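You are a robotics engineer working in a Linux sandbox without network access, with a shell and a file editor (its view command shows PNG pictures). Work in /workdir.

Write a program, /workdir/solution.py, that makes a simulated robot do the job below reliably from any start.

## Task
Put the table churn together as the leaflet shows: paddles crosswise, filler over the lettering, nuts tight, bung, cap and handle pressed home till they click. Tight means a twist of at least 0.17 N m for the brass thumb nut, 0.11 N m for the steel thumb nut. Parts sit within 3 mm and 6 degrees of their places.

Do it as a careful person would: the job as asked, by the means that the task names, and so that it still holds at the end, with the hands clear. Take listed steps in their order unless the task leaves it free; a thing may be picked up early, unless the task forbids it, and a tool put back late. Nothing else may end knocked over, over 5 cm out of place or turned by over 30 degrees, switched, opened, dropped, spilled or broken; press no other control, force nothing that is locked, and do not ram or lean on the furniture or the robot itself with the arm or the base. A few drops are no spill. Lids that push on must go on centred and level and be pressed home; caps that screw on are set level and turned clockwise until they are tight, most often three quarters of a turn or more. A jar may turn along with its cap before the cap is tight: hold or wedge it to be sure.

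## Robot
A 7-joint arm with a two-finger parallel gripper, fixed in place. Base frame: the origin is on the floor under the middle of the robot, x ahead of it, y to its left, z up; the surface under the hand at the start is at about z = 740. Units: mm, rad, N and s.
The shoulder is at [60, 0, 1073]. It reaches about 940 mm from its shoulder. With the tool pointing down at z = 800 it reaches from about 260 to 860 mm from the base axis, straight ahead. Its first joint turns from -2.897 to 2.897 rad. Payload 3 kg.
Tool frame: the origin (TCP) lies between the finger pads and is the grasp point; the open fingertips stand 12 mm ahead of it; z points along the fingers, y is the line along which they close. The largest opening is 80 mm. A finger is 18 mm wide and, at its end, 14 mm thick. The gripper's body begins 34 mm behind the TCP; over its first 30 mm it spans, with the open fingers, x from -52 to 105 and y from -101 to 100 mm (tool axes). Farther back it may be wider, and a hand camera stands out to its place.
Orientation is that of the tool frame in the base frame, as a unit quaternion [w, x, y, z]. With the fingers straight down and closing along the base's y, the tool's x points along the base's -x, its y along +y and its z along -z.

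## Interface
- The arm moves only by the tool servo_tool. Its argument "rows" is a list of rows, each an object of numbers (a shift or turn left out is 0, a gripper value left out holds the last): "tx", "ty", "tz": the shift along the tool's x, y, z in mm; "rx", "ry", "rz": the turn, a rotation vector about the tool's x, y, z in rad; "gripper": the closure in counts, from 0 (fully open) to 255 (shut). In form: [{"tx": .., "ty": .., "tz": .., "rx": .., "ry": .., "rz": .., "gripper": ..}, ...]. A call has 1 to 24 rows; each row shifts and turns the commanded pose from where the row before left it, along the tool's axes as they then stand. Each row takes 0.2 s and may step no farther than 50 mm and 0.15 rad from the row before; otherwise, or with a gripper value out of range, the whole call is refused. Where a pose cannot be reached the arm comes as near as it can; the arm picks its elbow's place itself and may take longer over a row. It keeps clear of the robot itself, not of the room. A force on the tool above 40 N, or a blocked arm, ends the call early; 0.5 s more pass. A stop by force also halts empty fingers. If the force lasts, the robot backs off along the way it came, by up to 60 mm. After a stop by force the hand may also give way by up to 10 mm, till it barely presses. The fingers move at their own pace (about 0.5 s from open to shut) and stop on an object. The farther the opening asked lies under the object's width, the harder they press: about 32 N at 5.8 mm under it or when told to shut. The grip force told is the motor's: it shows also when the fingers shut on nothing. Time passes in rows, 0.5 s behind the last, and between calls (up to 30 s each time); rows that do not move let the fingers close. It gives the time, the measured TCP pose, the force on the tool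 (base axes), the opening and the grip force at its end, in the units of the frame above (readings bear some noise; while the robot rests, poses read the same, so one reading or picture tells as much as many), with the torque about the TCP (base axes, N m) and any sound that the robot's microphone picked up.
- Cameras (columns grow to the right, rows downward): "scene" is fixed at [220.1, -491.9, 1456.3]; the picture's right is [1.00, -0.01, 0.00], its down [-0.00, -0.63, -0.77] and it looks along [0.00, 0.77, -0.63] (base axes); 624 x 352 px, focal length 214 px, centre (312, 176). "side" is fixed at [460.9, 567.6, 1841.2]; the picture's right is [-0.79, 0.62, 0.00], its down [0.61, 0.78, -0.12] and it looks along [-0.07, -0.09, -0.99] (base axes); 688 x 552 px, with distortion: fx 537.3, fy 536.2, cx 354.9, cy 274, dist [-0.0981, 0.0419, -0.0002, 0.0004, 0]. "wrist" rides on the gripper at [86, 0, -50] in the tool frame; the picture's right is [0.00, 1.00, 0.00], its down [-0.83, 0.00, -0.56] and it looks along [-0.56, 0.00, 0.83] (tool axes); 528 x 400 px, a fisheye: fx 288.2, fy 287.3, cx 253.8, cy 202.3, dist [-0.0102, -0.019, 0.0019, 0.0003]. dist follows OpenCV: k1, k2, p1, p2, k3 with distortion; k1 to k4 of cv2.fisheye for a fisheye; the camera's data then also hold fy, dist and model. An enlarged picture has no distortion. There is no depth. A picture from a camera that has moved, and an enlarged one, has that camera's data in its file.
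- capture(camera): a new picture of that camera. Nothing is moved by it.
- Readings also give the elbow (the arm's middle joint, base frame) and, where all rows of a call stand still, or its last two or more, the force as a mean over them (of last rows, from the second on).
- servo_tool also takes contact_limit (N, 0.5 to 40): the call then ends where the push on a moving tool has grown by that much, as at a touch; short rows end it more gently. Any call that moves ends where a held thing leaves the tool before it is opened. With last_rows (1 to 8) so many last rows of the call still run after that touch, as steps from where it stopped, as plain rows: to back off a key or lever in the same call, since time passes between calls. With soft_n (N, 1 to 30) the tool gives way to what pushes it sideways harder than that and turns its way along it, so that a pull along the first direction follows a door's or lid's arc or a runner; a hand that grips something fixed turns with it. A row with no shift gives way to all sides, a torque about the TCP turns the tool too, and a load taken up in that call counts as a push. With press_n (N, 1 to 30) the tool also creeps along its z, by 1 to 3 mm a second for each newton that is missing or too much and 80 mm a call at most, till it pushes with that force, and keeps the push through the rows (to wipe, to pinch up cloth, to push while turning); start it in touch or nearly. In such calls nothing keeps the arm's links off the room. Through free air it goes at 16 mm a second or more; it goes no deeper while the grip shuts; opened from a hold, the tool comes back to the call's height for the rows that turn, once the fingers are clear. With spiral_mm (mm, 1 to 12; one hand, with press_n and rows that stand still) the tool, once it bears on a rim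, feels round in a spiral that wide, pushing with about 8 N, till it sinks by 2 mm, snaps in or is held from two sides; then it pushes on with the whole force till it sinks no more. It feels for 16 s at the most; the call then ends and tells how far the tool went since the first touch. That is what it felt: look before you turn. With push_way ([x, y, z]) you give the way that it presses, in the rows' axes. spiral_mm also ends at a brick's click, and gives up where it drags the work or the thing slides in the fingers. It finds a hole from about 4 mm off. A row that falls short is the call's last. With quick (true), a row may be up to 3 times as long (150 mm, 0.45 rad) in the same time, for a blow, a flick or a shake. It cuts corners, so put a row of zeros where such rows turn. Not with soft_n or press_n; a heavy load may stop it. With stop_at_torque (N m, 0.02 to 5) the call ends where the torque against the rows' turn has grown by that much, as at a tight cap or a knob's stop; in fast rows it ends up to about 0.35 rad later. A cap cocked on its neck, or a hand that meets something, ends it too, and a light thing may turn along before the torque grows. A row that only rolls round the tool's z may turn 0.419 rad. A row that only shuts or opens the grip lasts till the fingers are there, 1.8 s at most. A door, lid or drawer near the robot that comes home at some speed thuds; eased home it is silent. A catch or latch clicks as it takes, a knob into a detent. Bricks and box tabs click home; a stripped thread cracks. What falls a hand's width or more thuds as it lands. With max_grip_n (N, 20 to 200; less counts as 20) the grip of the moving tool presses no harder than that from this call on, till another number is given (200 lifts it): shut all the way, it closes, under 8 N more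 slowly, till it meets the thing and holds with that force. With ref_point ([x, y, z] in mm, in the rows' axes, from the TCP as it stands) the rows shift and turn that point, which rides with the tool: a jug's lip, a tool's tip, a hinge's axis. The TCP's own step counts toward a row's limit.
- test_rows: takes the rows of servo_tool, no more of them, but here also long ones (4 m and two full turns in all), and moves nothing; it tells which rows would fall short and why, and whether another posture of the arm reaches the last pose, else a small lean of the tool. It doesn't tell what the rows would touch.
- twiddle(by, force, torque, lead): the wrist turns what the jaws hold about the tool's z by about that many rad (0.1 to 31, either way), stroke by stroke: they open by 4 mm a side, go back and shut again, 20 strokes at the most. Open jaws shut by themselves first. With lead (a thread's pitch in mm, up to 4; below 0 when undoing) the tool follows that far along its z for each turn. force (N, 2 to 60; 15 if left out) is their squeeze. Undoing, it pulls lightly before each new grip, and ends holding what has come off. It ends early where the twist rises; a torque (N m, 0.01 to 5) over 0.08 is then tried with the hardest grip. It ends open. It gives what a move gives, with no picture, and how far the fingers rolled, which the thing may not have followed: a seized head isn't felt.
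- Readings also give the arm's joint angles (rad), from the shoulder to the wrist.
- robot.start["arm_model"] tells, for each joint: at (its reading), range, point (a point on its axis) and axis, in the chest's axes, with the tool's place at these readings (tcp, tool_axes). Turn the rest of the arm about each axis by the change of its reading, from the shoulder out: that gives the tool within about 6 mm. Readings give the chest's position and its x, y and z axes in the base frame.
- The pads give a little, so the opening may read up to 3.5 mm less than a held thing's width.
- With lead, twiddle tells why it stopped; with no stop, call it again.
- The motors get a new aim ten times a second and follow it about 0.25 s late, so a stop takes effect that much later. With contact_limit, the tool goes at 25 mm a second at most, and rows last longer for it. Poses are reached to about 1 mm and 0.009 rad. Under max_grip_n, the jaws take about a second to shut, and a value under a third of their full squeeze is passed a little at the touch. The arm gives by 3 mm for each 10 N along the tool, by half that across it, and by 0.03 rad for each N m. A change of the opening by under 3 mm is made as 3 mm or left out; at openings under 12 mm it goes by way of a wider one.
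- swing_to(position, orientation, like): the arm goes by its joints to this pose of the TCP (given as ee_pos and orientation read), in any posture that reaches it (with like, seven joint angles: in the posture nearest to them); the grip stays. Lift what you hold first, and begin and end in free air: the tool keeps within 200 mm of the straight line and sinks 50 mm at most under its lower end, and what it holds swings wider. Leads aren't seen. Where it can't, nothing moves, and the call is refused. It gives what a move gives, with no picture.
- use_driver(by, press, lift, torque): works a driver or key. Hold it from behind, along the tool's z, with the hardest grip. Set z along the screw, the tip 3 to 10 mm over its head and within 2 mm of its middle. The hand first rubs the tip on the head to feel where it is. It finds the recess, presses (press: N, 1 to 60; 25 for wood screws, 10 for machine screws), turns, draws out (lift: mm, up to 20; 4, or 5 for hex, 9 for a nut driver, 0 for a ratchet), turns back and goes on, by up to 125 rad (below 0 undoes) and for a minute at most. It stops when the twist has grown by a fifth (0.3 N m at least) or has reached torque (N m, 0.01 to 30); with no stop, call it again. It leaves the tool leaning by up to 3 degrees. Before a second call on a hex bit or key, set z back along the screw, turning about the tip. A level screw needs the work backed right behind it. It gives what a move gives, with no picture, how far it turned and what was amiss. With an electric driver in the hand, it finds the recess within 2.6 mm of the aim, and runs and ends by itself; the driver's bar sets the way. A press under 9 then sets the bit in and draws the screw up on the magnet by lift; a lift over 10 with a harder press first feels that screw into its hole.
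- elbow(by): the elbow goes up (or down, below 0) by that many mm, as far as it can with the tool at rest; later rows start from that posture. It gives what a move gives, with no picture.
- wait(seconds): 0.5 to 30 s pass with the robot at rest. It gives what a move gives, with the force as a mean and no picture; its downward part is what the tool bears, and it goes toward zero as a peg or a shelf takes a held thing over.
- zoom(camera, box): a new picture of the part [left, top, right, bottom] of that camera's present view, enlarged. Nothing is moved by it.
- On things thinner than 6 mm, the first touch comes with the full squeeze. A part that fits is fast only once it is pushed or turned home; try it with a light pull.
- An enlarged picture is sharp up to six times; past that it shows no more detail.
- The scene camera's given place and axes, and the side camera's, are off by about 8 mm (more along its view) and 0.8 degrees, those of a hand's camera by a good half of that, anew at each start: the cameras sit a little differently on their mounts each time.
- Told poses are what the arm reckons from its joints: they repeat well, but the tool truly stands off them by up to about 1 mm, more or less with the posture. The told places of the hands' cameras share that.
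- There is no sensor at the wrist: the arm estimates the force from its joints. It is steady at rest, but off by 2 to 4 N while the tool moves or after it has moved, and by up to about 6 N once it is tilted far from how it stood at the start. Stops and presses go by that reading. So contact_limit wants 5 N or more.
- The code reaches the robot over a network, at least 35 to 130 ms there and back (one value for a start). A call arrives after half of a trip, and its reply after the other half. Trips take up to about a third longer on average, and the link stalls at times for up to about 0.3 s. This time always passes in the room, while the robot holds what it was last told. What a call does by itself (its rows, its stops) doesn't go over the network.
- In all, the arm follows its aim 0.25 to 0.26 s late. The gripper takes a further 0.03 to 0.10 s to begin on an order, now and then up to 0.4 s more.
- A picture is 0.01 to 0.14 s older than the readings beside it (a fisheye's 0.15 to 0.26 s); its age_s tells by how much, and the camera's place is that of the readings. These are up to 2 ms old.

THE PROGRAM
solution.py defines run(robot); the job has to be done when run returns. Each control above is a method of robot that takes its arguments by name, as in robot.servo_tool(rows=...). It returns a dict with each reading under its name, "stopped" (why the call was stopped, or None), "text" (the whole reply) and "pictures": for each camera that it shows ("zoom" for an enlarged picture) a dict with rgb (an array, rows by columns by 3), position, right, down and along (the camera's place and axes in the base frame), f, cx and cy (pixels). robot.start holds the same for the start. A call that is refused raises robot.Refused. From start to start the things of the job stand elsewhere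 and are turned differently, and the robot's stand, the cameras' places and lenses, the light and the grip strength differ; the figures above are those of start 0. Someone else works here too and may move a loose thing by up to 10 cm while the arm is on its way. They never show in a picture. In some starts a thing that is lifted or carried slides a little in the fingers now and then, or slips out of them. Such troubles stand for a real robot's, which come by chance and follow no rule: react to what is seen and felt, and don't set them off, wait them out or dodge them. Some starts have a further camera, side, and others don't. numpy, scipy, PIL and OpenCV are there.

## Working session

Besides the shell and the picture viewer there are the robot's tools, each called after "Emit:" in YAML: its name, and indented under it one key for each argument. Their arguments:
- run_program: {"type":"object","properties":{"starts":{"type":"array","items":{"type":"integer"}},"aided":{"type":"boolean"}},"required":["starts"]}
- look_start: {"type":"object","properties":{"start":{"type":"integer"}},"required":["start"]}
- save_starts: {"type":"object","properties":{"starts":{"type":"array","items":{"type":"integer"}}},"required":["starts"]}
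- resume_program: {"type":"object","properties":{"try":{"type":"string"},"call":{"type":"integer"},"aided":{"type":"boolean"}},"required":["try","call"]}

Start 0 reads:
time_s: 0.0
ee_pos: [355.9, 329.3, 1079.9]
orientation: [0.0, 0.0, 1.0, -0.001]
wrist_force: [0.0, 0.0, 0.0]
moment: [0.0, 0.0, 0.0]
grip_width: 80.0
grasp_force: 0.1
joint angles: [0.836, -0.321, 0.002, 2.393, 0.0, 1.072, 0.838]
elbow: [44.8, -15.8, 1399.0]
chest position: [0.1, 0.0, 1073.1]
chest axes: [[1.0, 0.0004, 0.0], [-0.0004, 1.0, 0.0], [0.0, 0.0, 1.0]]
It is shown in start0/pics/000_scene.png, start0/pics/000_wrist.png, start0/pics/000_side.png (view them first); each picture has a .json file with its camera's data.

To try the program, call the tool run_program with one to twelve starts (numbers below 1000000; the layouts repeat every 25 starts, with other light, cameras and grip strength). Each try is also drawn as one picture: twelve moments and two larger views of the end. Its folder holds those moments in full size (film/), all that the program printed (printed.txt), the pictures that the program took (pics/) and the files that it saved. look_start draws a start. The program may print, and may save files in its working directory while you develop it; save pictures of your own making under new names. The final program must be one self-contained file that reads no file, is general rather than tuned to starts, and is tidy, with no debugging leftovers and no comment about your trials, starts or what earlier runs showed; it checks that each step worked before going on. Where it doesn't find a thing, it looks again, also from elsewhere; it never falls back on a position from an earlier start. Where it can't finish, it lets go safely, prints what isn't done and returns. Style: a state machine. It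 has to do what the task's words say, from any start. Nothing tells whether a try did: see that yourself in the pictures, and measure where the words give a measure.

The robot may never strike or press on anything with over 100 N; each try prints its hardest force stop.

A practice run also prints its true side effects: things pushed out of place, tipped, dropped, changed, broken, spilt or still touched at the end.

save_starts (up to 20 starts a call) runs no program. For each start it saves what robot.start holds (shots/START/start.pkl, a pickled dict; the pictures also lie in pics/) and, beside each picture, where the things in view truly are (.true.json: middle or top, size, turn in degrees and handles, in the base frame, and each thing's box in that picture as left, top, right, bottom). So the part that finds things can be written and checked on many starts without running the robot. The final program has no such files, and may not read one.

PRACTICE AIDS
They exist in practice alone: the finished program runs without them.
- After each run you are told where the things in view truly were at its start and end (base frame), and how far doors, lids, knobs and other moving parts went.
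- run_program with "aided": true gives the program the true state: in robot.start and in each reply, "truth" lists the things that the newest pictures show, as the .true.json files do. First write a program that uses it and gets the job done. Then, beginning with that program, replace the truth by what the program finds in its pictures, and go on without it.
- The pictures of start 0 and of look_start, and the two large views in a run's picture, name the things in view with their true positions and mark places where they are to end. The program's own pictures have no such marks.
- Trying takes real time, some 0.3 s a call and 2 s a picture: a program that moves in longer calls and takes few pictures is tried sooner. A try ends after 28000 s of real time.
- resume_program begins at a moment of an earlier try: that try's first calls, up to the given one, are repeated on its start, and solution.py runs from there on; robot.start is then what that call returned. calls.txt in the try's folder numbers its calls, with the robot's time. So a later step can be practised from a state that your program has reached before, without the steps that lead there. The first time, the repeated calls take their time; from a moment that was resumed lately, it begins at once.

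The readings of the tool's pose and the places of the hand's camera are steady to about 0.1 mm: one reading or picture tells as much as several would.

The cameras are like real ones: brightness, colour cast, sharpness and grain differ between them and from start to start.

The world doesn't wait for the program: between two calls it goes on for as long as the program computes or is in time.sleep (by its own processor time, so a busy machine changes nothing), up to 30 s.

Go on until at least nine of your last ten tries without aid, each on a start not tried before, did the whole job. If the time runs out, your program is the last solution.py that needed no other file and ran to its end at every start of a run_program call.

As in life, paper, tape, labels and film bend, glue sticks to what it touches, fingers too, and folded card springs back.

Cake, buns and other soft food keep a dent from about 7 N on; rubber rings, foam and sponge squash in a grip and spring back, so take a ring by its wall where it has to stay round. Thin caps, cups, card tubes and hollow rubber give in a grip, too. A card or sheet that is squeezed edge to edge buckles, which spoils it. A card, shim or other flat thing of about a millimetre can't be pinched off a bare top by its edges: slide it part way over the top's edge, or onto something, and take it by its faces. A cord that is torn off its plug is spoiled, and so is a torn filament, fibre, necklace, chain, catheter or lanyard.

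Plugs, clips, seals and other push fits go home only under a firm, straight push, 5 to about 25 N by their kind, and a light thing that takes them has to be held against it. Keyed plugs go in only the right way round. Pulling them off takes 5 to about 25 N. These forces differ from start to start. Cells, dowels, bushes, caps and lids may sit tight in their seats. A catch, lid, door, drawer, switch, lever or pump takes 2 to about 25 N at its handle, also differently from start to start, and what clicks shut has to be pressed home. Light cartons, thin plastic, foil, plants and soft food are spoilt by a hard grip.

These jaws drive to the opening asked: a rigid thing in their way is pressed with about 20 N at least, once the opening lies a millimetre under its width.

```bash
cd /workdir; ls -laR . | head -50; nproc; free -g; python3 -c "import cv2, scipy, numpy; print(cv2.__version__, scipy.__version__, numpy.__version__)"; python3 --version
```

```text
.:
total 16
drwxr-xr-x  4 agent agent 4096 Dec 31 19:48 .
drwxr-xr-x 22 root  root  4096 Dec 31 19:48 ..
drwxr-xr-x  2 agent agent 4096 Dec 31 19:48 pics
drwxr-xr-x  3 agent agent 4096 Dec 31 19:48 start0

./pics:
total 8
drwxr-xr-x 2 agent agent 4096 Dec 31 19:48 .
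drwxr-xr-x 4 agent agent 4096 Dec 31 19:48 ..

./start0:
total 12
drwxr-xr-x 3 agent agent 4096 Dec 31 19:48 .
drwxr-xr-x 4 agent agent 4096 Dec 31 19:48 ..
drwxr-xr-x 2 agent agent 4096 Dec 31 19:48 pics

./start0/pics:
total 1160
drwxr-xr-x 2 agent agent   4096 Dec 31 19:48 .
drwxr-xr-x 3 agent agent   4096 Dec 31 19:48 ..
-rw-r--r-- 1 agent agent    193 Jan  1  1970 000_scene.json
-rw-r--r-- 1 agent agent 336468 Jan  1  1970 000_scene.png
-rw-r--r-- 1 agent agent    272 Jan  1  1970 000_side.json
-rw-r--r-- 1 agent agent 534368 Jan  1  1970 000_side.png
-rw-r--r-- 1 agent agent    270 Jan  1  1970 000_wrist.json
-rw-r--r-- 1 agent agent 287103 Jan  1  1970 000_wrist.png
2
               total        used        free      shared  buff/cache   available
Mem:               3           0           3           0           0           3
Swap:              0           0           0
4.12.0 1.16.1 2.3.5
Python 3.13.15
```

View /workdir/start0/pics/000_scene.png

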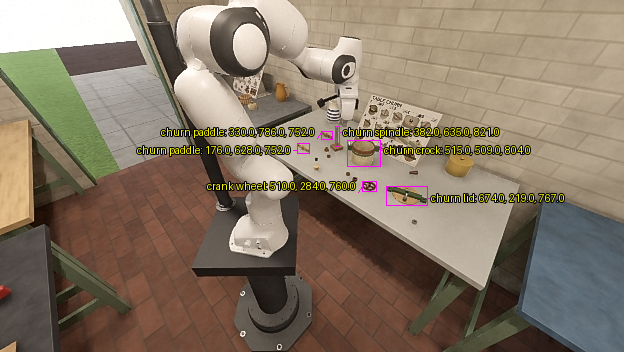

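View /workdir/start0/pics/000_wrist.png

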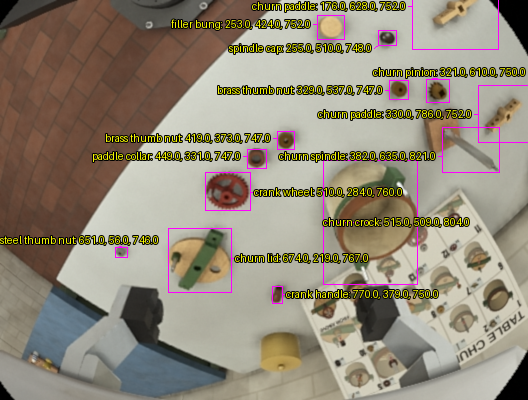

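View /workdir/start0/pics/000_side.png

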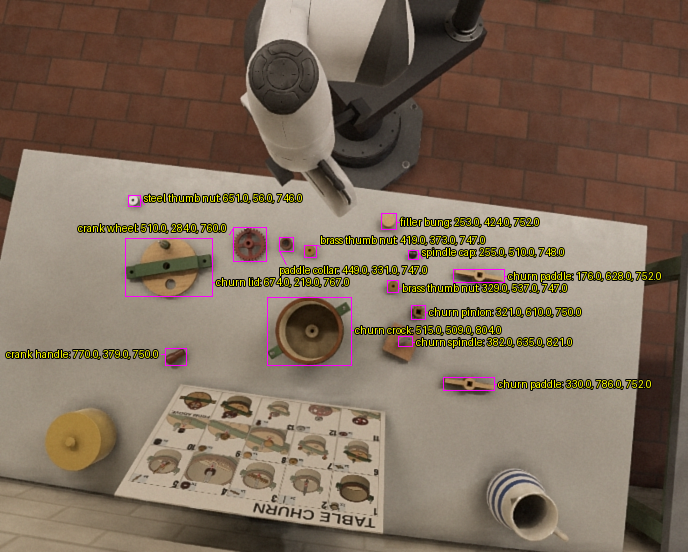

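Emit:
save_starts:
  starts: [0,1,2,3,4,5,6,7,8,9,10,11,12,13,14,15,16,17,18,19]

```text
shots/0: start.pkl, pics/000_scene.true.json, pics/000_wrist.true.json, pics/000_side.true.json
shots/1: start.pkl, pics/000_scene.true.json, pics/000_wrist.true.json, pics/000_side.true.json
shots/2: start.pkl, pics/000_scene.true.json, pics/000_wrist.true.json, pics/000_side.true.json
shots/3: start.pkl, pics/000_scene.true.json, pics/000_wrist.true.json, pics/000_side.true.json
shots/4: start.pkl, pics/000_scene.true.json, pics/000_wrist.true.json, pics/000_side.true.json
shots/5: start.pkl, pics/000_scene.true.json, pics/000_wrist.true.json, pics/000_side.true.json
shots/6: start.pkl, pics/000_scene.true.json, pics/000_wrist.true.json, pics/000_side.true.json
shots/7: start.pkl, pics/000_scene.true.json, pics/000_wrist.true.json, pics/000_side.true.json
shots/8: start.pkl, pics/000_scene.true.json, pics/000_wrist.true.json, pics/000_side.true.json
shots/9: start.pkl, pics/000_scene.true.json, pics/000_wrist.true.json, pics/000_side.true.json
shots/10: start.pkl, pics/000_scene.true.json, pics/000_wrist.true.json, pics/000_side.true.json
shots/11: start.pkl, pics/000_scene.true.json, pics/000_wrist.true.json, pics/000_side.true.json
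shots/12: start.pkl, pics/000_scene.true.json, pics/000_wrist.true.json, pics/000_side.true.json
shots/13: start.pkl, pics/000_scene.true.json, pics/000_wrist.true.json, pics/000_side.true.json
shots/14: start.pkl, pics/000_scene.true.json, pics/000_wrist.true.json, pics/000_side.true.json
shots/15: start.pkl, pics/000_scene.true.json, pics/000_wrist.true.json, pics/000_side.true.json
shots/16: start.pkl, pics/000_scene.true.json, pics/000_wrist.true.json, pics/000_side.true.json
shots/17: start.pkl, pics/000_scene.true.json, pics/000_wrist.true.json, pics/000_side.true.json
shots/18: start.pkl, pics/000_scene.true.json, pics/000_wrist.true.json, pics/000_side.true.json
shots/19: start.pkl, pics/000_scene.true.json, pics/000_wrist.true.json, pics/000_side.true.json
```

```bash
cd /workdir; cat start0/pics/*.json; ls -R shots | head -40
```

```text
{"position": [220.1, -491.9, 1456.3], "right": [1.0, -0.006, 0.0], "down": [-0.0038, -0.6326, -0.7745], "along": [0.0047, 0.7745, -0.6326], "f": 214.1, "cx": 312.0, "cy": 176.0, "age_s": 0.021}{"position": [460.9, 567.6, 1841.2], "right": [-0.7855, 0.6188, 0.0], "down": [0.6144, 0.78, -0.119], "along": [-0.0737, -0.0935, -0.9929], "f": 537.3, "cx": 354.9, "cy": 274.0, "fy": 536.2, "dist": [-0.0981, 0.0419, -0.0002, 0.0004, 0], "model": "radial", "age_s": 0.044}{"position": [269.6, 328.6, 1129.6], "right": [-0.0016, 1.0, -0.0001], "down": [0.8269, 0.0014, 0.5624], "along": [0.5624, 0.0008, -0.8269], "f": 288.2, "cx": 253.8, "cy": 202.3, "fy": 287.3, "dist": [-0.0102, -0.019, 0.0019, 0.0003], "model": "fisheye", "age_s": 0.252}shots:
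0
1
10
11
12
13
14
15
16
17
18
19
2
3
4
5
6
7
8
9

shots/0:
pics
start.pkl

shots/0/pics:
000_scene.json
000_scene.png
000_scene.true.json
000_side.json
000_side.png
000_side.true.json
000_wrist.json
000_wrist.png
000_wrist.true.json

shots/1:
pics
start.pkl
```

Emit:
save_starts:
  starts: [20,21,22,23,24]

```text
shots/20: start.pkl, pics/000_scene.true.json, pics/000_wrist.true.json, pics/000_side.true.json
shots/21: start.pkl, pics/000_scene.true.json, pics/000_wrist.true.json, pics/000_side.true.json
shots/22: start.pkl, pics/000_scene.true.json, pics/000_wrist.true.json, pics/000_side.true.json
shots/23: start.pkl, pics/000_scene.true.json, pics/000_wrist.true.json, pics/000_side.true.json
shots/24: start.pkl, pics/000_scene.true.json, pics/000_wrist.true.json, pics/000_side.true.json
```

```bash
cd /workdir; cat shots/0/pics/000_side.true.json; echo; python3 -c "
import pickle
s=pickle.load(open('shots/0/start.pkl','rb'))
for k,v in s.items():
    if k=='pictures':
        for c,p in v.items(): print(c,{a:(b.shape if a=='rgb' else b) for a,b in p.items()})
    else: print(k,v)
"
```

```text
{"time_s": 0.0, "things": [{"name": "churn crock", "centre": [515.0, 509.0, 804.0], "size": [176.0, 126.0, 128.0], "yaw": 175.0, "tilt": 0, "foot_top_z": [740.0, 868.0], "box": [267, 297, 351, 365]}, {"name": "churn spindle", "centre": [382.0, 635.0, 821.0], "size": [19.0, 19.0, 152.0], "yaw": -47.0, "tilt": 3, "foot_top_z": [744.0, 897.0], "box": [398, 336, 412, 346]}, {"name": "churn paddle", "centre": [330.0, 786.0, 752.0], "size": [100.0, 23.0, 24.0], "yaw": -46.0, "tilt": 0, "foot_top_z": [740.0, 764.0], "box": [443, 377, 494, 390]}, {"name": "churn paddle", "centre": [176.0, 628.0, 752.0], "size": [100.0, 23.0, 24.0], "yaw": 133.0, "tilt": 0, "foot_top_z": [740.0, 764.0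], "box": [453, 269, 504, 282]}, {"name": "paddle collar", "centre": [449.0, 331.0, 747.0], "size": [25.0, 25.0, 14.0], "yaw": 157.0, "tilt": 0, "foot_top_z": [740.0, 754.0], "box": [279, 237, 293, 251]}, {"name": "churn lid", "centre": [674.0, 219.0, 767.0], "size": [180.0, 122.0, 53.0], "yaw": 151.0, "tilt": 0, "foot_top_z": [740.0, 793.0], "box": [125, 238, 212, 296]}, {"name": "churn pinion", "centre": [321.0, 610.0, 750.0], "size": [20.0, 20.0, 20.0], "yaw": 135.0, "tilt": 0, "foot_top_z": [740.0, 760.0], "box": [411, 305, 425, 319]}, {"name": "crank wheel", "centre": [510.0, 284.0, 760.0], "size": [66.0, 65.0, 40.0], "yaw": -122.0, "tilt": 0, "foot_top_z": [740.0, 780.0], "box": [233, 227, 266, 261]}, {"name": "brass thumb nut", "centre": [329.0, 537.0, 747.0], "size": [22.0, 22.0, 14.0], "yaw": -165.0, "tilt": 0, "foot_top_z": [740.0, 754.0], "box": [387, 280, 398, 292]}, {"name": "brass thumb nut", "centre": [419.0, 373.0, 747.0], "size": [22.0, 22.0, 14.0], "yaw": 63.0, "tilt": 0, "foot_top_z": [740.0, 754.0], "box": [304, 245, 316, 257]}, {"name": "spindle cap", "centre": [255.0, 510.0, 748.0], "size": [18.0, 18.0, 17.0], "yaw": -86.0, "tilt": 0, "foot_top_z": [740.0, 757.0], "box": [408, 250, 418, 259]}, {"name": "steel thumb nut", "centre": [651.0, 56.0, 746.0], "size": [20.0, 20.0, 12.0], "yaw": -98.0, "tilt": 0, "foot_top_z": [740.0, 752.0], "box": [128, 195, 140, 206]}, {"name": "crank handle", "centre": [770.0, 379.0, 750.0], "size": [21.0, 21.0, 42.0], "yaw": 174.0, "tilt": 83, "foot_top_z": [737.0, 763.0], "box": [165, 348, 186, 365]}, {"name": "filler bung", "centre": [253.0, 424.0, 752.0], "size": [29.0, 29.0, 24.0], "yaw": -74.0, "tilt": 0, "foot_top_z": [740.0, 764.0], "box": [381, 213, 396, 229]}]}
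stopped None
text time_s: 0.0
ee_pos: [355.9, 329.3, 1079.9]
orientation: [0.0, 0.0, 1.0, -0.001]
wrist_force: [0.0, 0.0, 0.0]
moment: [0.0, 0.0, 0.0]
grip_width: 80.0
grasp_force: 0.1
joint angles: [0.836, -0.321, 0.002, 2.393, 0.0, 1.072, 0.838]
elbow: [44.8, -15.8, 1399.0]
chest position: [0.1, 0.0, 1073.1]
chest axes: [[1.0, 0.0004, 0.0], [-0.0004, 1.0, 0.0], [0.0, 0.0, 1.0]]
time_s 0.0
ee_pos [355.9, 329.3, 1079.9]
orientation [0.0, 0.0, 1.0, -0.001]
wrist_force [0.0, 0.0, 0.0]
moment [0.0, 0.0, 0.0]
grip_width 80.0
grasp_force 0.1
joint angles [0.836, -0.321, 0.002, 2.393, 0.0, 1.072, 0.838]
elbow [44.8, -15.8, 1399.0]
chest position [0.1, 0.0, 1073.1]
chest axes [[1.0, 0.0004, 0.0], [-0.0004, 1.0, 0.0], [0.0, 0.0, 1.0]]
scene {'position': array([ 220.1, -491.9, 1456.3]), 'right': array([ 1.   , -0.006,  0.   ]), 'down': array([-0.0038, -0.6326, -0.7745]), 'along': array([ 0.0047,  0.7745, -0.6326]), 'f': 214.1, 'cx': 312.0, 'cy': 176.0, 'age_s': 0.021, 'rgb': (352, 624, 3)}
wrist {'position': array([ 269.6,  328.6, 1129.6]), 'right': array([-1.6e-03,  1.0e+00, -1.0e-04]), 'down': array([0.8269, 0.0014, 0.5624]), 'along': array([ 5.624e-01,  8.000e-04, -8.269e-01]), 'f': 288.2, 'cx': 253.8, 'cy': 202.3, 'fy': 287.3, 'dist': array([-0.0102, -0.019 ,  0.0019,  0.0003]), 'model': 'fisheye', 'age_s': 0.252, 'rgb': (400, 528, 3)}
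side {'position': array([ 460.9,  567.6, 1841.2]), 'right': array([-0.7855,  0.6188,  0.    ]), 'down': array([ 0.6144,  0.78  , -0.119 ]), 'along': array([-0.0737, -0.0935, -0.9929]), 'f': 537.3, 'cx': 354.9, 'cy': 274.0, 'fy': 536.2, 'dist': array([-0.0981,  0.0419, -0.0002,  0.0004,  0.    ]), 'model': 'radial', 'age_s': 0.044, 'rgb': (552, 688, 3)}
arm_model {'at': [0.83654, -0.32132, 0.00209, 2.3925, 0.00052, 1.07146, 0.83776], 'range': [[-2.86234, 2.86234], [-1.72788, 1.72788], [-2.86234, 2.86234], [0.10472, 3.03687], [-2.86234, 2.86234], [-0.57596, 3.12414], [-3.64774, 2.07694]], 'point': [[60.0, 0.0, 0.0], [60.0, 0.0, 0.0], [-6.9, -74.1, 299.8], [45.4, -15.9, 325.9], [297.2, 264.0, 214.0], [297.2, 264.0, 214.0], [356.0, 329.4, 106.9]], 'axis': [[0.0, 0.0, 1.0], [-0.7423, 0.6701, 0.0], [-0.2116, -0.2345, 0.9488], [-0.7436, 0.6686, -0.0006], [0.5869, 0.6522, -0.4798], [-0.7434, 0.6688, -0.0002], [-0.0006, -0.0009, -1.0]], 'slides': [False, False, False, False, False, False, False], 'tcp': [356.0, 329.3, 6.9], 'tool_axes': [[-1.0, -0.0004, 0.0006], [-0.0004, 1.0, -0.0009], [-0.0006, -0.0009, -1.0]]}
```

```bash
cd /workdir; cat > summ.py <<'E'
import pickle, json, glob, numpy as np
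for s in range(25):
    st=pickle.load(open(f'shots/{s}/start.pkl','rb'))
    th={}
    for f in glob.glob(f'shots/{s}/pics/*.true.json'):
        for t in json.load(open(f))['things']:
            th[(t['name'],tuple(t['centre']))]=t
    print('=====',s,st['ee_pos'],st['orientation'],{c:(p['rgb'].shape[:2],round(p['f']),np.round(p['position']).tolist()) for c,p in st['pictures'].items()})
    for k,t in sorted(th.items()):
        c=t['centre']
        print('  %-18s'%t['name'],c,t['size'],t['yaw'],t['tilt'],t['foot_top_z'],'r=%d'%np.hypot(c[0]-60,c[1]), {a:b for a,b in t.items() if a not in ('name','centre','size','yaw','tilt','foot_top_z','box')} or '')
E
python3 summ.py | head -150
```

```text
===== 0 [355.9, 329.3, 1079.9] [0.0, 0.0, 1.0, -0.001] {'scene': ((352, 624), 214, [220.0, -492.0, 1456.0]), 'wrist': ((400, 528), 288, [270.0, 329.0, 1130.0]), 'side': ((552, 688), 537, [461.0, 568.0, 1841.0])}
  brass thumb nut    [329.0, 537.0, 747.0] [22.0, 22.0, 14.0] -165.0 0 [740.0, 754.0] r=600 
  brass thumb nut    [419.0, 373.0, 747.0] [22.0, 22.0, 14.0] 63.0 0 [740.0, 754.0] r=517 
  churn crock        [515.0, 509.0, 804.0] [176.0, 126.0, 128.0] 175.0 0 [740.0, 868.0] r=682 
  churn lid          [674.0, 219.0, 767.0] [180.0, 122.0, 53.0] 151.0 0 [740.0, 793.0] r=651 
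  churn paddle       [176.0, 628.0, 752.0] [100.0, 23.0, 24.0] 133.0 0 [740.0, 764.0] r=638 
  churn paddle       [330.0, 786.0, 752.0] [100.0, 23.0, 24.0] -46.0 0 [740.0, 764.0] r=831 
  churn pinion       [321.0, 610.0, 750.0] [20.0, 20.0, 20.0] 135.0 0 [740.0, 760.0] r=663 
  churn spindle      [382.0, 635.0, 821.0] [19.0, 19.0, 152.0] -47.0 3 [744.0, 897.0] r=711 
  crank handle       [770.0, 379.0, 750.0] [21.0, 21.0, 42.0] 174.0 83 [737.0, 763.0] r=804 
  crank wheel        [510.0, 284.0, 760.0] [66.0, 65.0, 40.0] -122.0 0 [740.0, 780.0] r=532 
  filler bung        [253.0, 424.0, 752.0] [29.0, 29.0, 24.0] -74.0 0 [740.0, 764.0] r=465 
  paddle collar      [449.0, 331.0, 747.0] [25.0, 25.0, 14.0] 157.0 0 [740.0, 754.0] r=510 
  spindle cap        [255.0, 510.0, 748.0] [18.0, 18.0, 17.0] -86.0 0 [740.0, 757.0] r=546 
  steel thumb nut    [651.0, 56.0, 746.0] [20.0, 20.0, 12.0] -98.0 0 [740.0, 752.0] r=593 
===== 1 [471.0, -41.9, 1016.4] [0.0, 0.001, 1.0, 0.0] {'scene': ((352, 624), 189, [401.0, 644.0, 1294.0]), 'wrist': ((400, 528), 288, [386.0, -42.0, 1066.0]), 'side': ((552, 688), 586, [122.0, 268.0, 1858.0])}
  brass thumb nut    [460.0, 265.0, 747.0] [22.0, 22.0, 14.0] -47.0 0 [740.0, 754.0] r=479 
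  brass thumb nut    [609.0, 447.0, 747.0] [22.0, 22.0, 14.0] 171.0 0 [740.0, 754.0] r=707 
  churn crock        [502.0, 382.0, 804.0] [176.0, 126.0, 128.0] -32.0 0 [740.0, 868.0] r=584 
  churn lid          [872.0, 172.0, 767.0] [180.0, 122.0, 53.0] -152.0 0 [740.0, 793.0] r=830 
  churn paddle       [292.0, 585.0, 752.0] [100.0, 23.0, 24.0] 34.0 0 [740.0, 764.0] r=629 
  churn paddle       [350.0, 318.0, 752.0] [100.0, 23.0, 24.0] 100.0 0 [740.0, 764.0] r=430 
  churn pinion       [436.0, 621.0, 750.0] [20.0, 20.0, 20.0] 62.0 0 [740.0, 760.0] r=725 
  churn spindle      [498.0, 596.0, 821.0] [19.0, 19.0, 152.0] -32.0 3 [744.0, 897.0] r=739 
  crank handle       [602.0, 118.0, 750.0] [21.0, 21.0, 42.0] 130.0 83 [737.0, 763.0] r=554 
  crank wheel        [687.0, 322.0, 760.0] [66.0, 65.0, 40.0] 88.0 0 [740.0, 780.0] r=704 
  filler bung        [656.0, 466.0, 752.0] [29.0, 29.0, 24.0] 141.0 0 [740.0, 764.0] r=756 
  paddle collar      [191.0, 568.0, 747.0] [25.0, 25.0, 14.0] 80.0 0 [740.0, 754.0] r=582 
  spindle cap        [356.0, 526.0, 748.0] [18.0, 18.0, 17.0] 166.0 0 [740.0, 757.0] r=603 
  steel thumb nut    [553.0, 145.0, 746.0] [20.0, 20.0, 12.0] -19.0 0 [740.0, 752.0] r=513 
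===== 2 [0.0, 445.1, 1044.4] [-0.001, 0.0, 1.0, 0.0] {'scene': ((352, 624), 189, [55.0, 504.0, 1455.0]), 'wrist': ((400, 528), 288, [-85.0, 446.0, 1094.0]), 'side': ((552, 688), 641, [296.0, 158.0, 1863.0])}
  brass thumb nut    [353.0, 535.0, 747.0] [22.0, 22.0, 14.0] -157.0 0 [740.0, 754.0] r=609 
  brass thumb nut    [369.0, 458.0, 747.0] [22.0, 22.0, 14.0] -82.0 0 [740.0, 754.0] r=552 
  churn crock        [542.0, 436.0, 804.0] [176.0, 126.0, 128.0] 44.0 0 [740.0, 868.0] r=649 
  churn lid          [852.0, 279.0, 767.0] [180.0, 122.0, 53.0] -76.0 0 [740.0, 793.0] r=839 
  churn paddle       [218.0, 624.0, 752.0] [100.0, 23.0, 24.0] -112.0 0 [740.0, 764.0] r=643 
  churn paddle       [385.0, 745.0, 752.0] [100.0, 23.0, 24.0] 111.0 0 [740.0, 764.0] r=812 
  churn pinion       [402.0, 646.0, 750.0] [20.0, 20.0, 20.0] -21.0 0 [740.0, 760.0] r=730 
  churn spindle      [472.0, 614.0, 821.0] [19.0, 19.0, 152.0] -51.0 3 [744.0, 897.0] r=739 
  crank handle       [636.0, 322.0, 750.0] [21.0, 21.0, 42.0] -19.0 83 [737.0, 763.0] r=659 
  crank wheel        [672.0, 193.0, 760.0] [66.0, 65.0, 40.0] 172.0 0 [740.0, 780.0] r=641 
  filler bung        [285.0, 506.0, 752.0] [29.0, 29.0, 24.0] -68.0 0 [740.0, 764.0] r=553 
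  paddle collar      [405.0, 305.0, 747.0] [25.0, 25.0, 14.0] 98.0 0 [740.0, 754.0] r=460 
  spindle cap        [616.0, 532.0, 748.0] [18.0, 18.0, 17.0] -99.0 0 [740.0, 757.0] r=769 
  steel thumb nut    [530.0, 212.0, 746.0] [20.0, 20.0, 12.0] 0.0 0 [740.0, 752.0] r=515 
===== 3 [437.3, 59.2, 1066.2] [-0.001, 0.0, 1.0, 0.0] {'scene': ((352, 624), 252, [56.0, 647.0, 1455.0]), 'wrist': ((400, 528), 288, [352.0, 59.0, 1116.0]), 'side': ((552, 688), 568, [406.0, 12.0, 1853.0])}
  brass thumb nut    [214.0, 328.0, 747.0] [22.0, 22.0, 14.0] -101.0 0 [740.0, 754.0] r=362 
  brass thumb nut    [659.0, 435.0, 747.0] [22.0, 22.0, 14.0] -21.0 0 [740.0, 754.0] r=740 
  churn crock        [479.0, 274.0, 804.0] [176.0, 126.0, 128.0] 3.0 0 [740.0, 868.0] r=500 
  churn lid          [742.0, 234.0, 767.0] [180.0, 122.0, 53.0] 37.0 0 [740.0, 793.0] r=721 
  churn paddle       [183.0, 595.0, 752.0] [100.0, 23.0, 24.0] 123.0 0 [740.0, 764.0] r=607 
  churn paddle       [387.0, 730.0, 752.0] [100.0, 23.0, 24.0] 148.0 0 [740.0, 764.0] r=799 
  churn pinion       [366.0, 475.0, 750.0] [20.0, 20.0, 20.0] -68.0 0 [740.0, 760.0] r=565 
  churn spindle      [402.0, 563.0, 821.0] [19.0, 19.0, 152.0] -25.0 3 [744.0, 897.0] r=658 
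  crank handle       [593.0, 65.0, 750.0] [21.0, 21.0, 42.0] 64.0 83 [737.0, 763.0] r=536 
  crank wheel        [684.0, 18.0, 760.0] [66.0, 65.0, 40.0] -72.0 0 [740.0, 780.0] r=624 
  filler bung        [411.0, 437.0, 752.0] [29.0, 29.0, 24.0] -57.0 0 [740.0, 764.0] r=560 
  paddle collar      [618.0, 387.0, 747.0] [25.0, 25.0, 14.0] -94.0 0 [740.0, 754.0] r=679 
  spindle cap        [481.0, 491.0, 748.0] [18.0, 18.0, 17.0] -129.0 0 [740.0, 757.0] r=646 
  steel thumb nut    [613.0, 153.0, 746.0] [20.0, 20.0, 12.0] -75.0 0 [740.0, 752.0] r=573 
===== 4 [467.0, 45.4, 1084.5] [0.0, 0.0, 1.0, 0.0] {'scene': ((352, 624), 224, [54.0, 497.0, 1454.0]), 'wrist': ((400, 528), 288, [381.0, 46.0, 1134.0]), 'side': ((552, 688), 626, [293.0, 193.0, 1856.0])}
  brass thumb nut    [97.0, 597.0, 747.0] [22.0, 22.0, 14.0] 13.0 0 [740.0, 754.0] r=598 
  brass thumb nut    [537.0, 281.0, 747.0] [22.0, 22.0, 14.0] 112.0 0 [740.0, 754.0] r=553 
  churn crock        [382.0, 421.0, 804.0] [176.0, 126.0, 128.0] -41.0 0 [740.0, 868.0] r=530 
  churn lid          [688.0, 249.0, 767.0] [180.0, 122.0, 53.0] -109.0 0 [740.0, 793.0] r=675 
  churn paddle       [159.0, 479.0, 752.0] [100.0, 23.0, 24.0] -57.0 0 [740.0, 764.0] r=489 
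  churn paddle       [250.0, 739.0, 752.0] [100.0, 23.0, 24.0] 95.0 0 [740.0, 764.0] r=763 
  churn pinion       [583.0, 413.0, 750.0] [20.0, 20.0, 20.0] 66.0 0 [740.0, 760.0] r=666 
  churn spindle      [314.0, 600.0, 821.0] [19.0, 19.0, 152.0] -54.0 3 [744.0, 897.0] r=651 
  crank handle       [614.0, 79.0, 750.0] [21.0, 21.0, 42.0] 91.0 83 [737.0, 763.0] r=559 
  crank wheel        [537.0, 124.0, 760.0] [66.0, 65.0, 40.0] -27.0 0 [740.0, 780.0] r=492 
  filler bung        [253.0, 394.0, 752.0] [29.0, 29.0, 24.0] 139.0 0 [740.0, 764.0] r=438 
  paddle collar      [281.0, 505.0, 747.0] [25.0, 25.0, 14.0] -150.0 0 [740.0, 754.0] r=551 
  spindle cap        [337.0, 699.0, 748.0] [18.0, 18.0, 17.0] -172.0 0 [740.0, 757.0] r=751 
  steel thumb nut    [368.0, 196.0, 746.0] [20.0, 20.0, 12.0] -158.0 0 [740.0, 752.0] r=365 
===== 5 [467.2, 54.3, 1072.0] [0.0, 0.0, 1.0, 0.0] {'scene': ((352, 624), 213, [50.0, 644.0, 1454.0]), 'wrist': ((400, 528), 288, [380.0, 55.0, 1122.0]), 'side': ((552, 688), 498, [452.0, 83.0, 1884.0])}
  brass thumb nut    [706.0, 461.0, 747.0] [22.0, 22.0, 14.0] 160.0 0 [740.0, 754.0] r=793 
  brass thumb nut    [870.0, -83.0, 747.0] [22.0, 22.0, 14.0] 147.0 0 [740.0, 754.0] r=814 
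  churn crock        [630.0, 351.0, 804.0] [176.0, 126.0, 128.0] -57.0 0 [740.0, 868.0] r=669 
  churn lid          [893.0, 106.0, 767.0] [180.0, 122.0, 53.0] 106.0 0 [740.0, 793.0] r=839 
  churn paddle       [483.0, 247.0, 752.0] [100.0, 23.0, 24.0] 170.0 0 [740.0, 764.0] r=489 
  churn paddle       [511.0, 545.0, 752.0] [100.0, 23.0, 24.0] 76.0 0 [740.0, 764.0] r=707 
  churn pinion       [245.0, 510.0, 750.0] [20.0, 20.0, 20.0] 69.0 0 [740.0, 760.0] r=542 
  churn spindle      [388.0, 484.0, 821.0] [19.0, 19.0, 152.0] -30.0 3 [744.0, 897.0] r=584 
  crank handle       [700.0, -15.0, 750.0] [21.0, 21.0, 42.0] 152.0 83 [737.0, 763.0] r=640 
  crank wheel        [594.0, 148.0, 760.0] [66.0, 65.0, 40.0] -43.0 0 [740.0, 780.0] r=554 
  filler bung        [321.0, 464.0, 752.0] [29.0, 29.0, 24.0] 175.0 0 [740.0, 764.0] r=532 
  paddle collar      [393.0, 370.0, 747.0] [25.0, 25.0, 14.0] 111.0 0 [740.0, 754.0] r=497 
  spindle cap        [510.0, 410.0, 748.0] [18.0, 18.0, 17.0] -121.0 0 [740.0, 757.0] r=608 
  steel thumb nut    [794.0, 6.0, 746.0] [20.0, 20.0, 12.0] 85.0 0 [740.0, 752.0] r=734 
===== 6 [0.6, 429.5, 1093.5] [0.0, 0.0, 1.0, 0.0] {'scene': ((352, 624), 217, [217.0, 646.0, 1454.0]), 'wrist': ((400, 528), 288, [-85.0, 429.0, 1143.0]), 'side': ((552, 688), 567, [402.0, 487.0, 1929.0])}
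  brass thumb nut    [247.0, 654.0, 747.0] [22.0, 22.0, 14.0] 97.0 0 [740.0, 754.0] r=680 
  brass thumb nut    [280.0, 537.0, 747.0] [22.0, 22.0, 14.0] -99.0 0 [740.0, 754.0] r=580 
  churn crock        [425.0, 477.0, 804.0] [176.0, 126.0, 128.0] 24.0 0 [740.0, 868.0] r=600 
  churn lid          [750.0, 291.0, 767.0] [180.0, 122.0, 53.0] 70.0 0 [740.0, 793.0] r=748 
  churn paddle       [69.0, 646.0, 752.0] [100.0, 23.0, 24.0] -160.0 0 [740.0, 764.0] r=646 
  churn paddle       [199.0, 459.0, 752.0] [100.0, 23.0, 24.0] -112.0 0 [740.0, 764.0] r=479 
  churn pinion       [87.0, 536.0, 750.0] [20.0, 20.0, 20.0] -87.0 0 [740.0, 760.0] r=536 
  churn spindle      [315.0, 613.0, 821.0] [19.0, 19.0, 152.0] -40.0 3 [744.0, 897.0] r=663 
  crank handle       [537.0, 111.0, 750.0] [21.0, 21.0, 42.0] 174.0 83 [737.0, 763.0] r=489 
  crank wheel        [545.0, 333.0, 760.0] [66.0, 65.0, 40.0] -18.0 0 [740.0, 780.0] r=588 
  filler bung        [373.0, 283.0, 752.0] [29.0, 29.0, 24.0] -165.0 0 [740.0, 764.0] r=421 
  paddle collar      [291.0, 391.0, 747.0] [25.0, 25.0, 14.0] 159.0 0 [740.0, 754.0] r=454 
  spindle cap        [193.0, 557.0, 748.0] [18.0, 18.0, 17.0] -138.0 0 [740.0, 757.0] r=572 
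  steel thumb nut    [436.0, 274.0, 746.0] [20.0, 20.0, 12.0] -123.0 0 [740.0, 752.0] r=465 
===== 7 [63.0, 501.2, 1108.8] [0.0, -0.002, 1.0, 0.001] {'scene': ((352, 624), 189, [406.0, -493.0, 1298.0]), 'wrist': ((400, 528), 288, [-23.0, 502.0, 1158.0]), 'side': ((552, 688), 562, [325.0, 114.0, 1894.0])}
  brass thumb nut    [331.0, 363.0, 747.0] [22.0, 22.0, 14.0] -62.0 0 [740.0, 754.0] r=453 
  brass thumb nut    [392.0, 225.0, 747.0] [22.0, 22.0, 14.0] 151.0 0 [740.0, 754.0] r=401 
  churn crock        [515.0, 460.0, 804.0] [176.0, 126.0, 128.0] 116.0 0 [740.0, 868.0] r=647 
  churn lid          [648.0, 232.0, 767.0] [180.0, 122.0, 53.0] -130.0 0 [740.0, 793.0] r=632 
  churn paddle       [24.0, 610.0, 752.0] [100.0, 23.0, 24.0] 22.0 0 [740.0, 764.0] r=611 
  churn paddle       [252.0, 554.0, 752.0] [100.0, 23.0, 24.0] 20.0 0 [740.0, 764.0] r=586 
  churn pinion       [305.0, 413.0, 750.0] [20.0, 20.0, 20.0] -156.0 0 [740.0, 760.0] r=480 
  churn spindle      [364.0, 614.0, 821.0] [19.0, 19.0, 152.0] -28.0 3 [744.0, 897.0] r=685 
  crank handle       [432.0, 191.0, 750.0] [21.0, 21.0, 42.0] 46.0 83 [737.0, 763.0] r=418 
  crank wheel        [733.0, 31.0, 760.0] [66.0, 65.0, 40.0] 32.0 0 [740.0, 780.0] r=673 
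  filler bung        [403.0, 390.0, 752.0] [29.0, 29.0, 24.0] -167.0 0 [740.0, 764.0] r=519 
  paddle collar      [363.0, 289.0, 747.0] [25.0, 25.0, 14.0] -135.0 0 [740.0, 754.0] r=418 
  spindle cap        [360.0, 747.0, 748.0] [18.0, 18.0, 17.0] 147.0 0 [740.0, 757.0] r=804 
  steel thumb nut    [676.0, 409.0, 746.0] [20.0, 20.0, 12.0] 53.0 0 [740.0, 752.0] r=739 
===== 8 [324.5, 283.3, 1119.1] [0.002, 0.0, 1.0, -0.002] {'scene': ((352, 624), 189, [398.0, 500.0, 1453.0]), 'wrist': ((400, 528), 288, [239.0, 284.0, 1168.0]), 'side': ((552, 688), 534, [245.0, 356.0, 1814.0])}
  brass thumb nut    [408.0, 483.0, 747.0] [22.0, 22.0, 14.0] 75.0 0 [740.0, 754.0] r=595 
  brass thumb nut    [533.0, 344.0, 747.0] [22.0, 22.0, 14.0] 162.0 0 [740.0, 754.0] r=584 
  churn crock        [551.0, 570.0, 804.0] [176.0, 126.0, 128.0] 57.0 0 [740.0, 868.0] r=752 
  churn lid          [792.0, 327.0, 767.0] [180.0, 122.0, 53.0] 118.0 0 [740.0, 793.0] r=801 
  churn paddle       [364.0, 790.0, 752.0] [100.0, 23.0, 24.0] -117.0 0 [740.0, 764.0] r=846 
  churn paddle       [381.0, 623.0, 752.0] [100.0, 23.0, 24.0] -47.0 0 [740.0, 764.0] r=700 
  churn pinion       [304.0, 622.0, 750.0] [20.0, 20.0, 20.0] 70.0 0 [740.0, 760.0] r=668 
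  churn spindle      [442.0, 691.0, 821.0] [19.0, 19.0, 152.0] -9.0 3 [744.0, 897.0] r=789 
  crank handle       [659.0, 202.0, 750.0] [21.0, 21.0, 42.0] -170.0 83 [737.0, 763.0] r=632 
  crank wheel        [819.0, 87.0, 760.0] [66.0, 65.0, 40.0] -23.0 0 [740.0, 780.0] r=763 
  filler bung        [466.0, 358.0, 752.0] [29.0, 29.0, 24.0] -130.0 0 [740.0, 764.0] r=541 
  paddle collar      [643.0, 376.0, 747.0] [25.0, 25.0, 14.0] -68.0 0 [740.0, 754.0] r=693 
  spindle cap        [206.0, 637.0, 748.0] [18.0, 18.0, 17.0] -146.0 0 [740.0, 757.0] r=653 
  steel thumb nut    [643.0, 312.0, 746.0] [20.0, 20.0, 12.0] 170.0 0 [740.0, 752.0] r=661 
===== 9 [236.3, 317.6, 1018.4] [0.0, 0.0, 1.0, 0.0] {'scene': ((352, 624), 231, [400.0, 645.0, 1294.0]), 'wrist': ((400, 528), 288, [150.0, 319.0, 1068.0]), 'side': ((552, 688), 582, [198.0, 308.0, 1802.0])}
  brass thumb nut    [369.0, 547.0, 747.0] [22.0, 22.0, 14.0] -2.0 0 [740.0, 754.0] r=628 
  brass thumb nut    [703.0, 372.0, 747.0] [22.0, 22.0, 14.0] 155.0 0 [740.0, 754.0] r=742 
  churn crock        [543.0, 291.0, 804.0] [176.0, 126.0, 128.0] -144.0 0 [740.0, 868.0] r=563 
  churn lid          [847.0, 296.0, 767.0] [180.0, 122.0, 53.0] 71.0 0 [740.0, 793.0] r=840 
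  churn paddle       [191.0, 542.0, 752.0] [100.0, 23.0, 24.0] -138.0 0 [740.0, 764.0] r=557 
  churn paddle       [309.0, 491.0, 752.0] [100.0, 23.0, 24.0] 98.0 0 [740.0, 764.0] r=550 
  churn pinion       [439.0, 667.0, 750.0] [20.0, 20.0, 20.0] -77.0 0 [740.0, 760.0] r=767 
  churn spindle      [549.0, 556.0, 821.0] [19.0, 19.0, 152.0] -7.0 3 [744.0, 897.0] r=740 
  crank handle       [724.0, 15.0, 750.0] [21.0, 21.0, 42.0] 114.0 83 [737.0, 763.0] r=664 
  crank wheel        [711.0, 158.0, 760.0] [66.0, 65.0, 40.0] -109.0 0 [740.0, 780.0] r=669 
  filler bung        [672.0, 49.0, 752.0] [29.0, 29.0, 24.0] 84.0 0 [740.0, 764.0] r=613 
  paddle collar      [621.0, 513.0, 747.0] [25.0, 25.0, 14.0] 58.0 0 [740.0, 754.0] r=760 
  spindle cap        [405.0, 569.0, 748.0] [18.0, 18.0, 17.0] -47.0 0 [740.0, 757.0] r=665 
  steel thumb nut    [450.0, 196.0, 746.0] [20.0, 20.0, 12.0] -47.0 0 [740.0, 752.0] r=436 Traceback (most recent call last):
  File "/workdir/summ.py", line 11, in <module>
    print('  %-18s'%t['name'],c,t['size'],t['yaw'],t['tilt'],t['foot_top_z'],'r=%d'%np.hypot(c[0]-60,c[1]), {a:b for a,b in t.items() if a not in ('name','centre','size','yaw','tilt','foot_top_z','box')} or '')
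    ~~~~~^^^^^^^^^^^^^^^^^^^^^^^^^^^^^^^^^^^^^^^^^^^^^^^^^^^^^^^^^^^^^^^^^^^^^^^^^^^^^^^^^^^^^^^^^^^^^^^^^^^^^^^^^^^^^^^^^^^^^^^^^^^^^^^^^^^^^^^^^^^^^^^^^^^^^^^^^^^^^^^^^^^^^^^^^^^^^^^^^^^^^^^^^^^^^^^^^^^^^^^^^
BrokenPipeError: [Errno 32] Broken pipe
```

```bash
cd /workdir; cat > solution.py <<'E'
def run(robot):
    for box in ([110,375,390,540],[110,380,260,470],[240,380,390,470],[110,450,260,540],[240,450,390,540],[115,215,275,315],[255,280,425,380],[370,200,520,330]):
        r=robot.zoom(camera='side',box=box)
        p=r['pictures']['zoom']
        print({k:(v.shape if k=='rgb' else v) for k,v in p.items()}, r['text'])
E
```

```text
(no output)
```

Emit:
run_program:
  starts: [0]
  aided: true

```text
start 0: the program ran to its end; ended at 1 s after 8 calls; force stops 0; side effects: none; picture: runs/003_start0/film.png
truly, at the start (base frame, mm): churn crock middle [515.0, 509.0, 804.0], turned 175.0 degrees; churn spindle middle [382.0, 635.0, 821.0], turned -47.0 degrees; churn paddle middle [330.0, 786.0, 752.0], turned -46.0 degrees; churn paddle middle [176.0, 628.0, 752.0], turned 133.0 degrees; paddle collar middle [449.0, 331.0, 747.0], turned 157.0 degrees; churn lid middle [674.0, 219.0, 767.0], turned 151.0 degrees; churn pinion middle [321.0, 610.0, 750.0], turned 135.0 degrees; crank wheel middle [510.0, 284.0, 760.0], turned -122.0 degrees; brass thumb nut middle [329.0, 537.0, 747.0], turned -165.0 degrees; brass thumb nut middle [419.0, 373.0, 747.0], turned 63.0 degrees; spindle cap middle [255.0, 510.0, 748.0], turned -86.0 degrees; steel thumb nut middle [651.0, 56.0, 746.0], turned -98.0 degrees; crank handle middle [770.0, 379.0, 750.0], turned 174.0 degrees; filler bung middle [253.0, 424.0, 752.0], turned -74.0 degrees
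truly, at the end (base frame, mm): churn crock middle [515.0, 509.0, 804.0], turned 175.0 degrees; churn spindle middle [382.0, 635.0, 821.0], turned -47.0 degrees; churn paddle middle [330.0, 786.0, 752.0], turned -46.0 degrees; churn paddle middle [176.0, 628.0, 752.0], turned 133.0 degrees; paddle collar middle [449.0, 331.0, 747.0], turned 157.0 degrees; churn lid middle [674.0, 219.0, 767.0], turned 151.0 degrees; churn pinion middle [321.0, 610.0, 750.0], turned 135.0 degrees; crank wheel middle [510.0, 284.0, 760.0], turned -122.0 degrees; brass thumb nut middle [329.0, 537.0, 747.0], turned -165.0 degrees; brass thumb nut middle [419.0, 373.0, 747.0], turned 63.0 degrees; spindle cap middle [255.0, 510.0, 748.0], turned -86.0 degrees; steel thumb nut middle [651.0, 56.0, 746.0], turned -98.0 degrees; crank handle middle [770.0, 379.0, 750.0], turned 174.0 degrees; filler bung middle [253.0, 424.0, 752.0], turned -74.0 degrees
{'position': array([ 460.9,  567.6, 1841.2]), 'right': array([-0.7855,  0.6188,  0.    ]), 'down': array([ 0.6144,  0.78  , -0.119 ]), 'along': array([-0.0737, -0.0935, -0.9929]), 'f': 1271.6, 'cx': 603.1, 'cy': -162.3, 'age_s': 0.024, 'rgb': (548, 688, 3)} 2.37 times; it has an f, cx and cy of its own
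{'position': array([ 460.9,  567.6, 1841.2]), 'right': array([-0.7855,  0.6188,  0.    ]), 'down': array([ 0.6144,  0.78  , -0.119 ]), 'along': array([-0.0737, -0.0935, -0.9929]), 'f': 2353.3, 'cx': 1106.6, 'cy': -404.1, 'age_s': 0.024, 'rgb': (548, 688, 3)} 4.38 times; it has an f, cx and cy of its own
{'position': array([ 460.9,  567.6, 1841.2]), 'right': array([-0.7855,  0.6188,  0.    ]), 'down': array([ 0.6144,  0.78  , -0.119 ]), 'along': array([-0.0737, -0.0935, -0.9929]), 'f': 2424.6, 'cx': 527.7, 'cy': -417.7, 'age_s': 0.034, 'rgb': (548, 688, 3)} 4.51 times; it has an f, cx and cy of its own
{'position': array([ 460.9,  567.6, 1841.2]), 'right': array([-0.7855,  0.6188,  0.    ]), 'down': array([ 0.6144,  0.78  , -0.119 ]), 'along': array([-0.0737, -0.0935, -0.9929]), 'f': 2330.0, 'cx': 1105.1, 'cy': -715.1, 'age_s': 0.044, 'rgb': (548, 688, 3)} 4.34 times; it has an f, cx and cy of its own
{'position': array([ 460.9,  567.6, 1841.2]), 'right': array([-0.7855,  0.6188,  0.    ]), 'down': array([ 0.6144,  0.78  , -0.119 ]), 'along': array([-0.0737, -0.0935, -0.9929]), 'f': 2401.3, 'cx': 527.7, 'cy': -736.5, 'age_s': 0.045, 'rgb': (548, 688, 3)} 4.47 times; it has an f, cx and cy of its own
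{'position': array([ 460.9,  567.6, 1841.2]), 'right': array([-0.7855,  0.6188,  0.    ]), 'down': array([ 0.6144,  0.78  , -0.119 ]), 'along': array([-0.0737, -0.0935, -0.9929]), 'f': 2243.7, 'cx': 1022.3, 'cy': 312.0, 'age_s': 0.021, 'rgb': (548, 688, 3)} 4.18 times; it has an f, cx and cy of its own
{'position': array([ 460.9,  567.6, 1841.2]), 'right': array([-0.7855,  0.6188,  0.    ]), 'down': array([ 0.6144,  0.78  , -0.119 ]), 'along': array([-0.0737, -0.0935, -0.9929]), 'f': 2160.2, 'cx': 404.6, 'cy': 46.6, 'age_s': 0.021, 'rgb': (548, 688, 3)} 4.02 times; it has an f, cx and cy of its own
{'position': array([ 460.9,  567.6, 1841.2]), 'right': array([-0.7855,  0.6188,  0.    ]), 'down': array([ 0.6144,  0.78  , -0.119 ]), 'along': array([-0.0737, -0.0935, -0.9929]), 'f': 2236.6, 'cx': -34.7, 'cy': 311.7, 'age_s': 0.022, 'rgb': (548, 688, 3)} 4.16 times; it has an f, cx and cy of its own
```

```bash
cd /workdir; ls -R runs | head -60; python3 -c "
from PIL import Image
import glob
fs=sorted(glob.glob('runs/003_start0/pics/*zoom*.png'))
print(fs)
ims=[Image.open(f).rotate(180) for f in fs]
W,H=ims[0].size
o=Image.new('RGB',(2*W,2*H))
for im,(x,y) in zip(ims[1:5],[(1,1),(0,1),(1,0),(0,0)]): o.paste(im,(x*W,y*H))
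o.save('pics/leaf1.png')
ims[0].resize((W*2,H*2),Image.LANCZOS).save('pics/leaf0.png')
"
```

```text
runs:
003_start0

runs/003_start0:
calls.txt
film
film.png
pics
printed.txt
solution.py

runs/003_start0/film:
00_0s.png
01_0s.png
02_0s.png
03_0s.png
04_0s.png
05_0s.png
06_1s.png
07_1s.png
08_1s.png
09_1s.png
10_1s.png
11_1s.png

runs/003_start0/pics:
000_scene.json
000_scene.png
000_side.json
000_side.png
000_wrist.json
000_wrist.png
001_zoom.json
001_zoom.png
002_zoom.json
002_zoom.png
003_zoom.json
003_zoom.png
004_zoom.json
004_zoom.png
005_zoom.json
005_zoom.png
006_zoom.json
006_zoom.png
007_zoom.json
007_zoom.png
008_zoom.json
008_zoom.png
['runs/003_start0/pics/001_zoom.png', 'runs/003_start0/pics/002_zoom.png', 'runs/003_start0/pics/003_zoom.png', 'runs/003_start0/pics/004_zoom.png', 'runs/003_start0/pics/005_zoom.png', 'runs/003_start0/pics/006_zoom.png', 'runs/003_start0/pics/007_zoom.png', 'runs/003_start0/pics/008_zoom.png']
```

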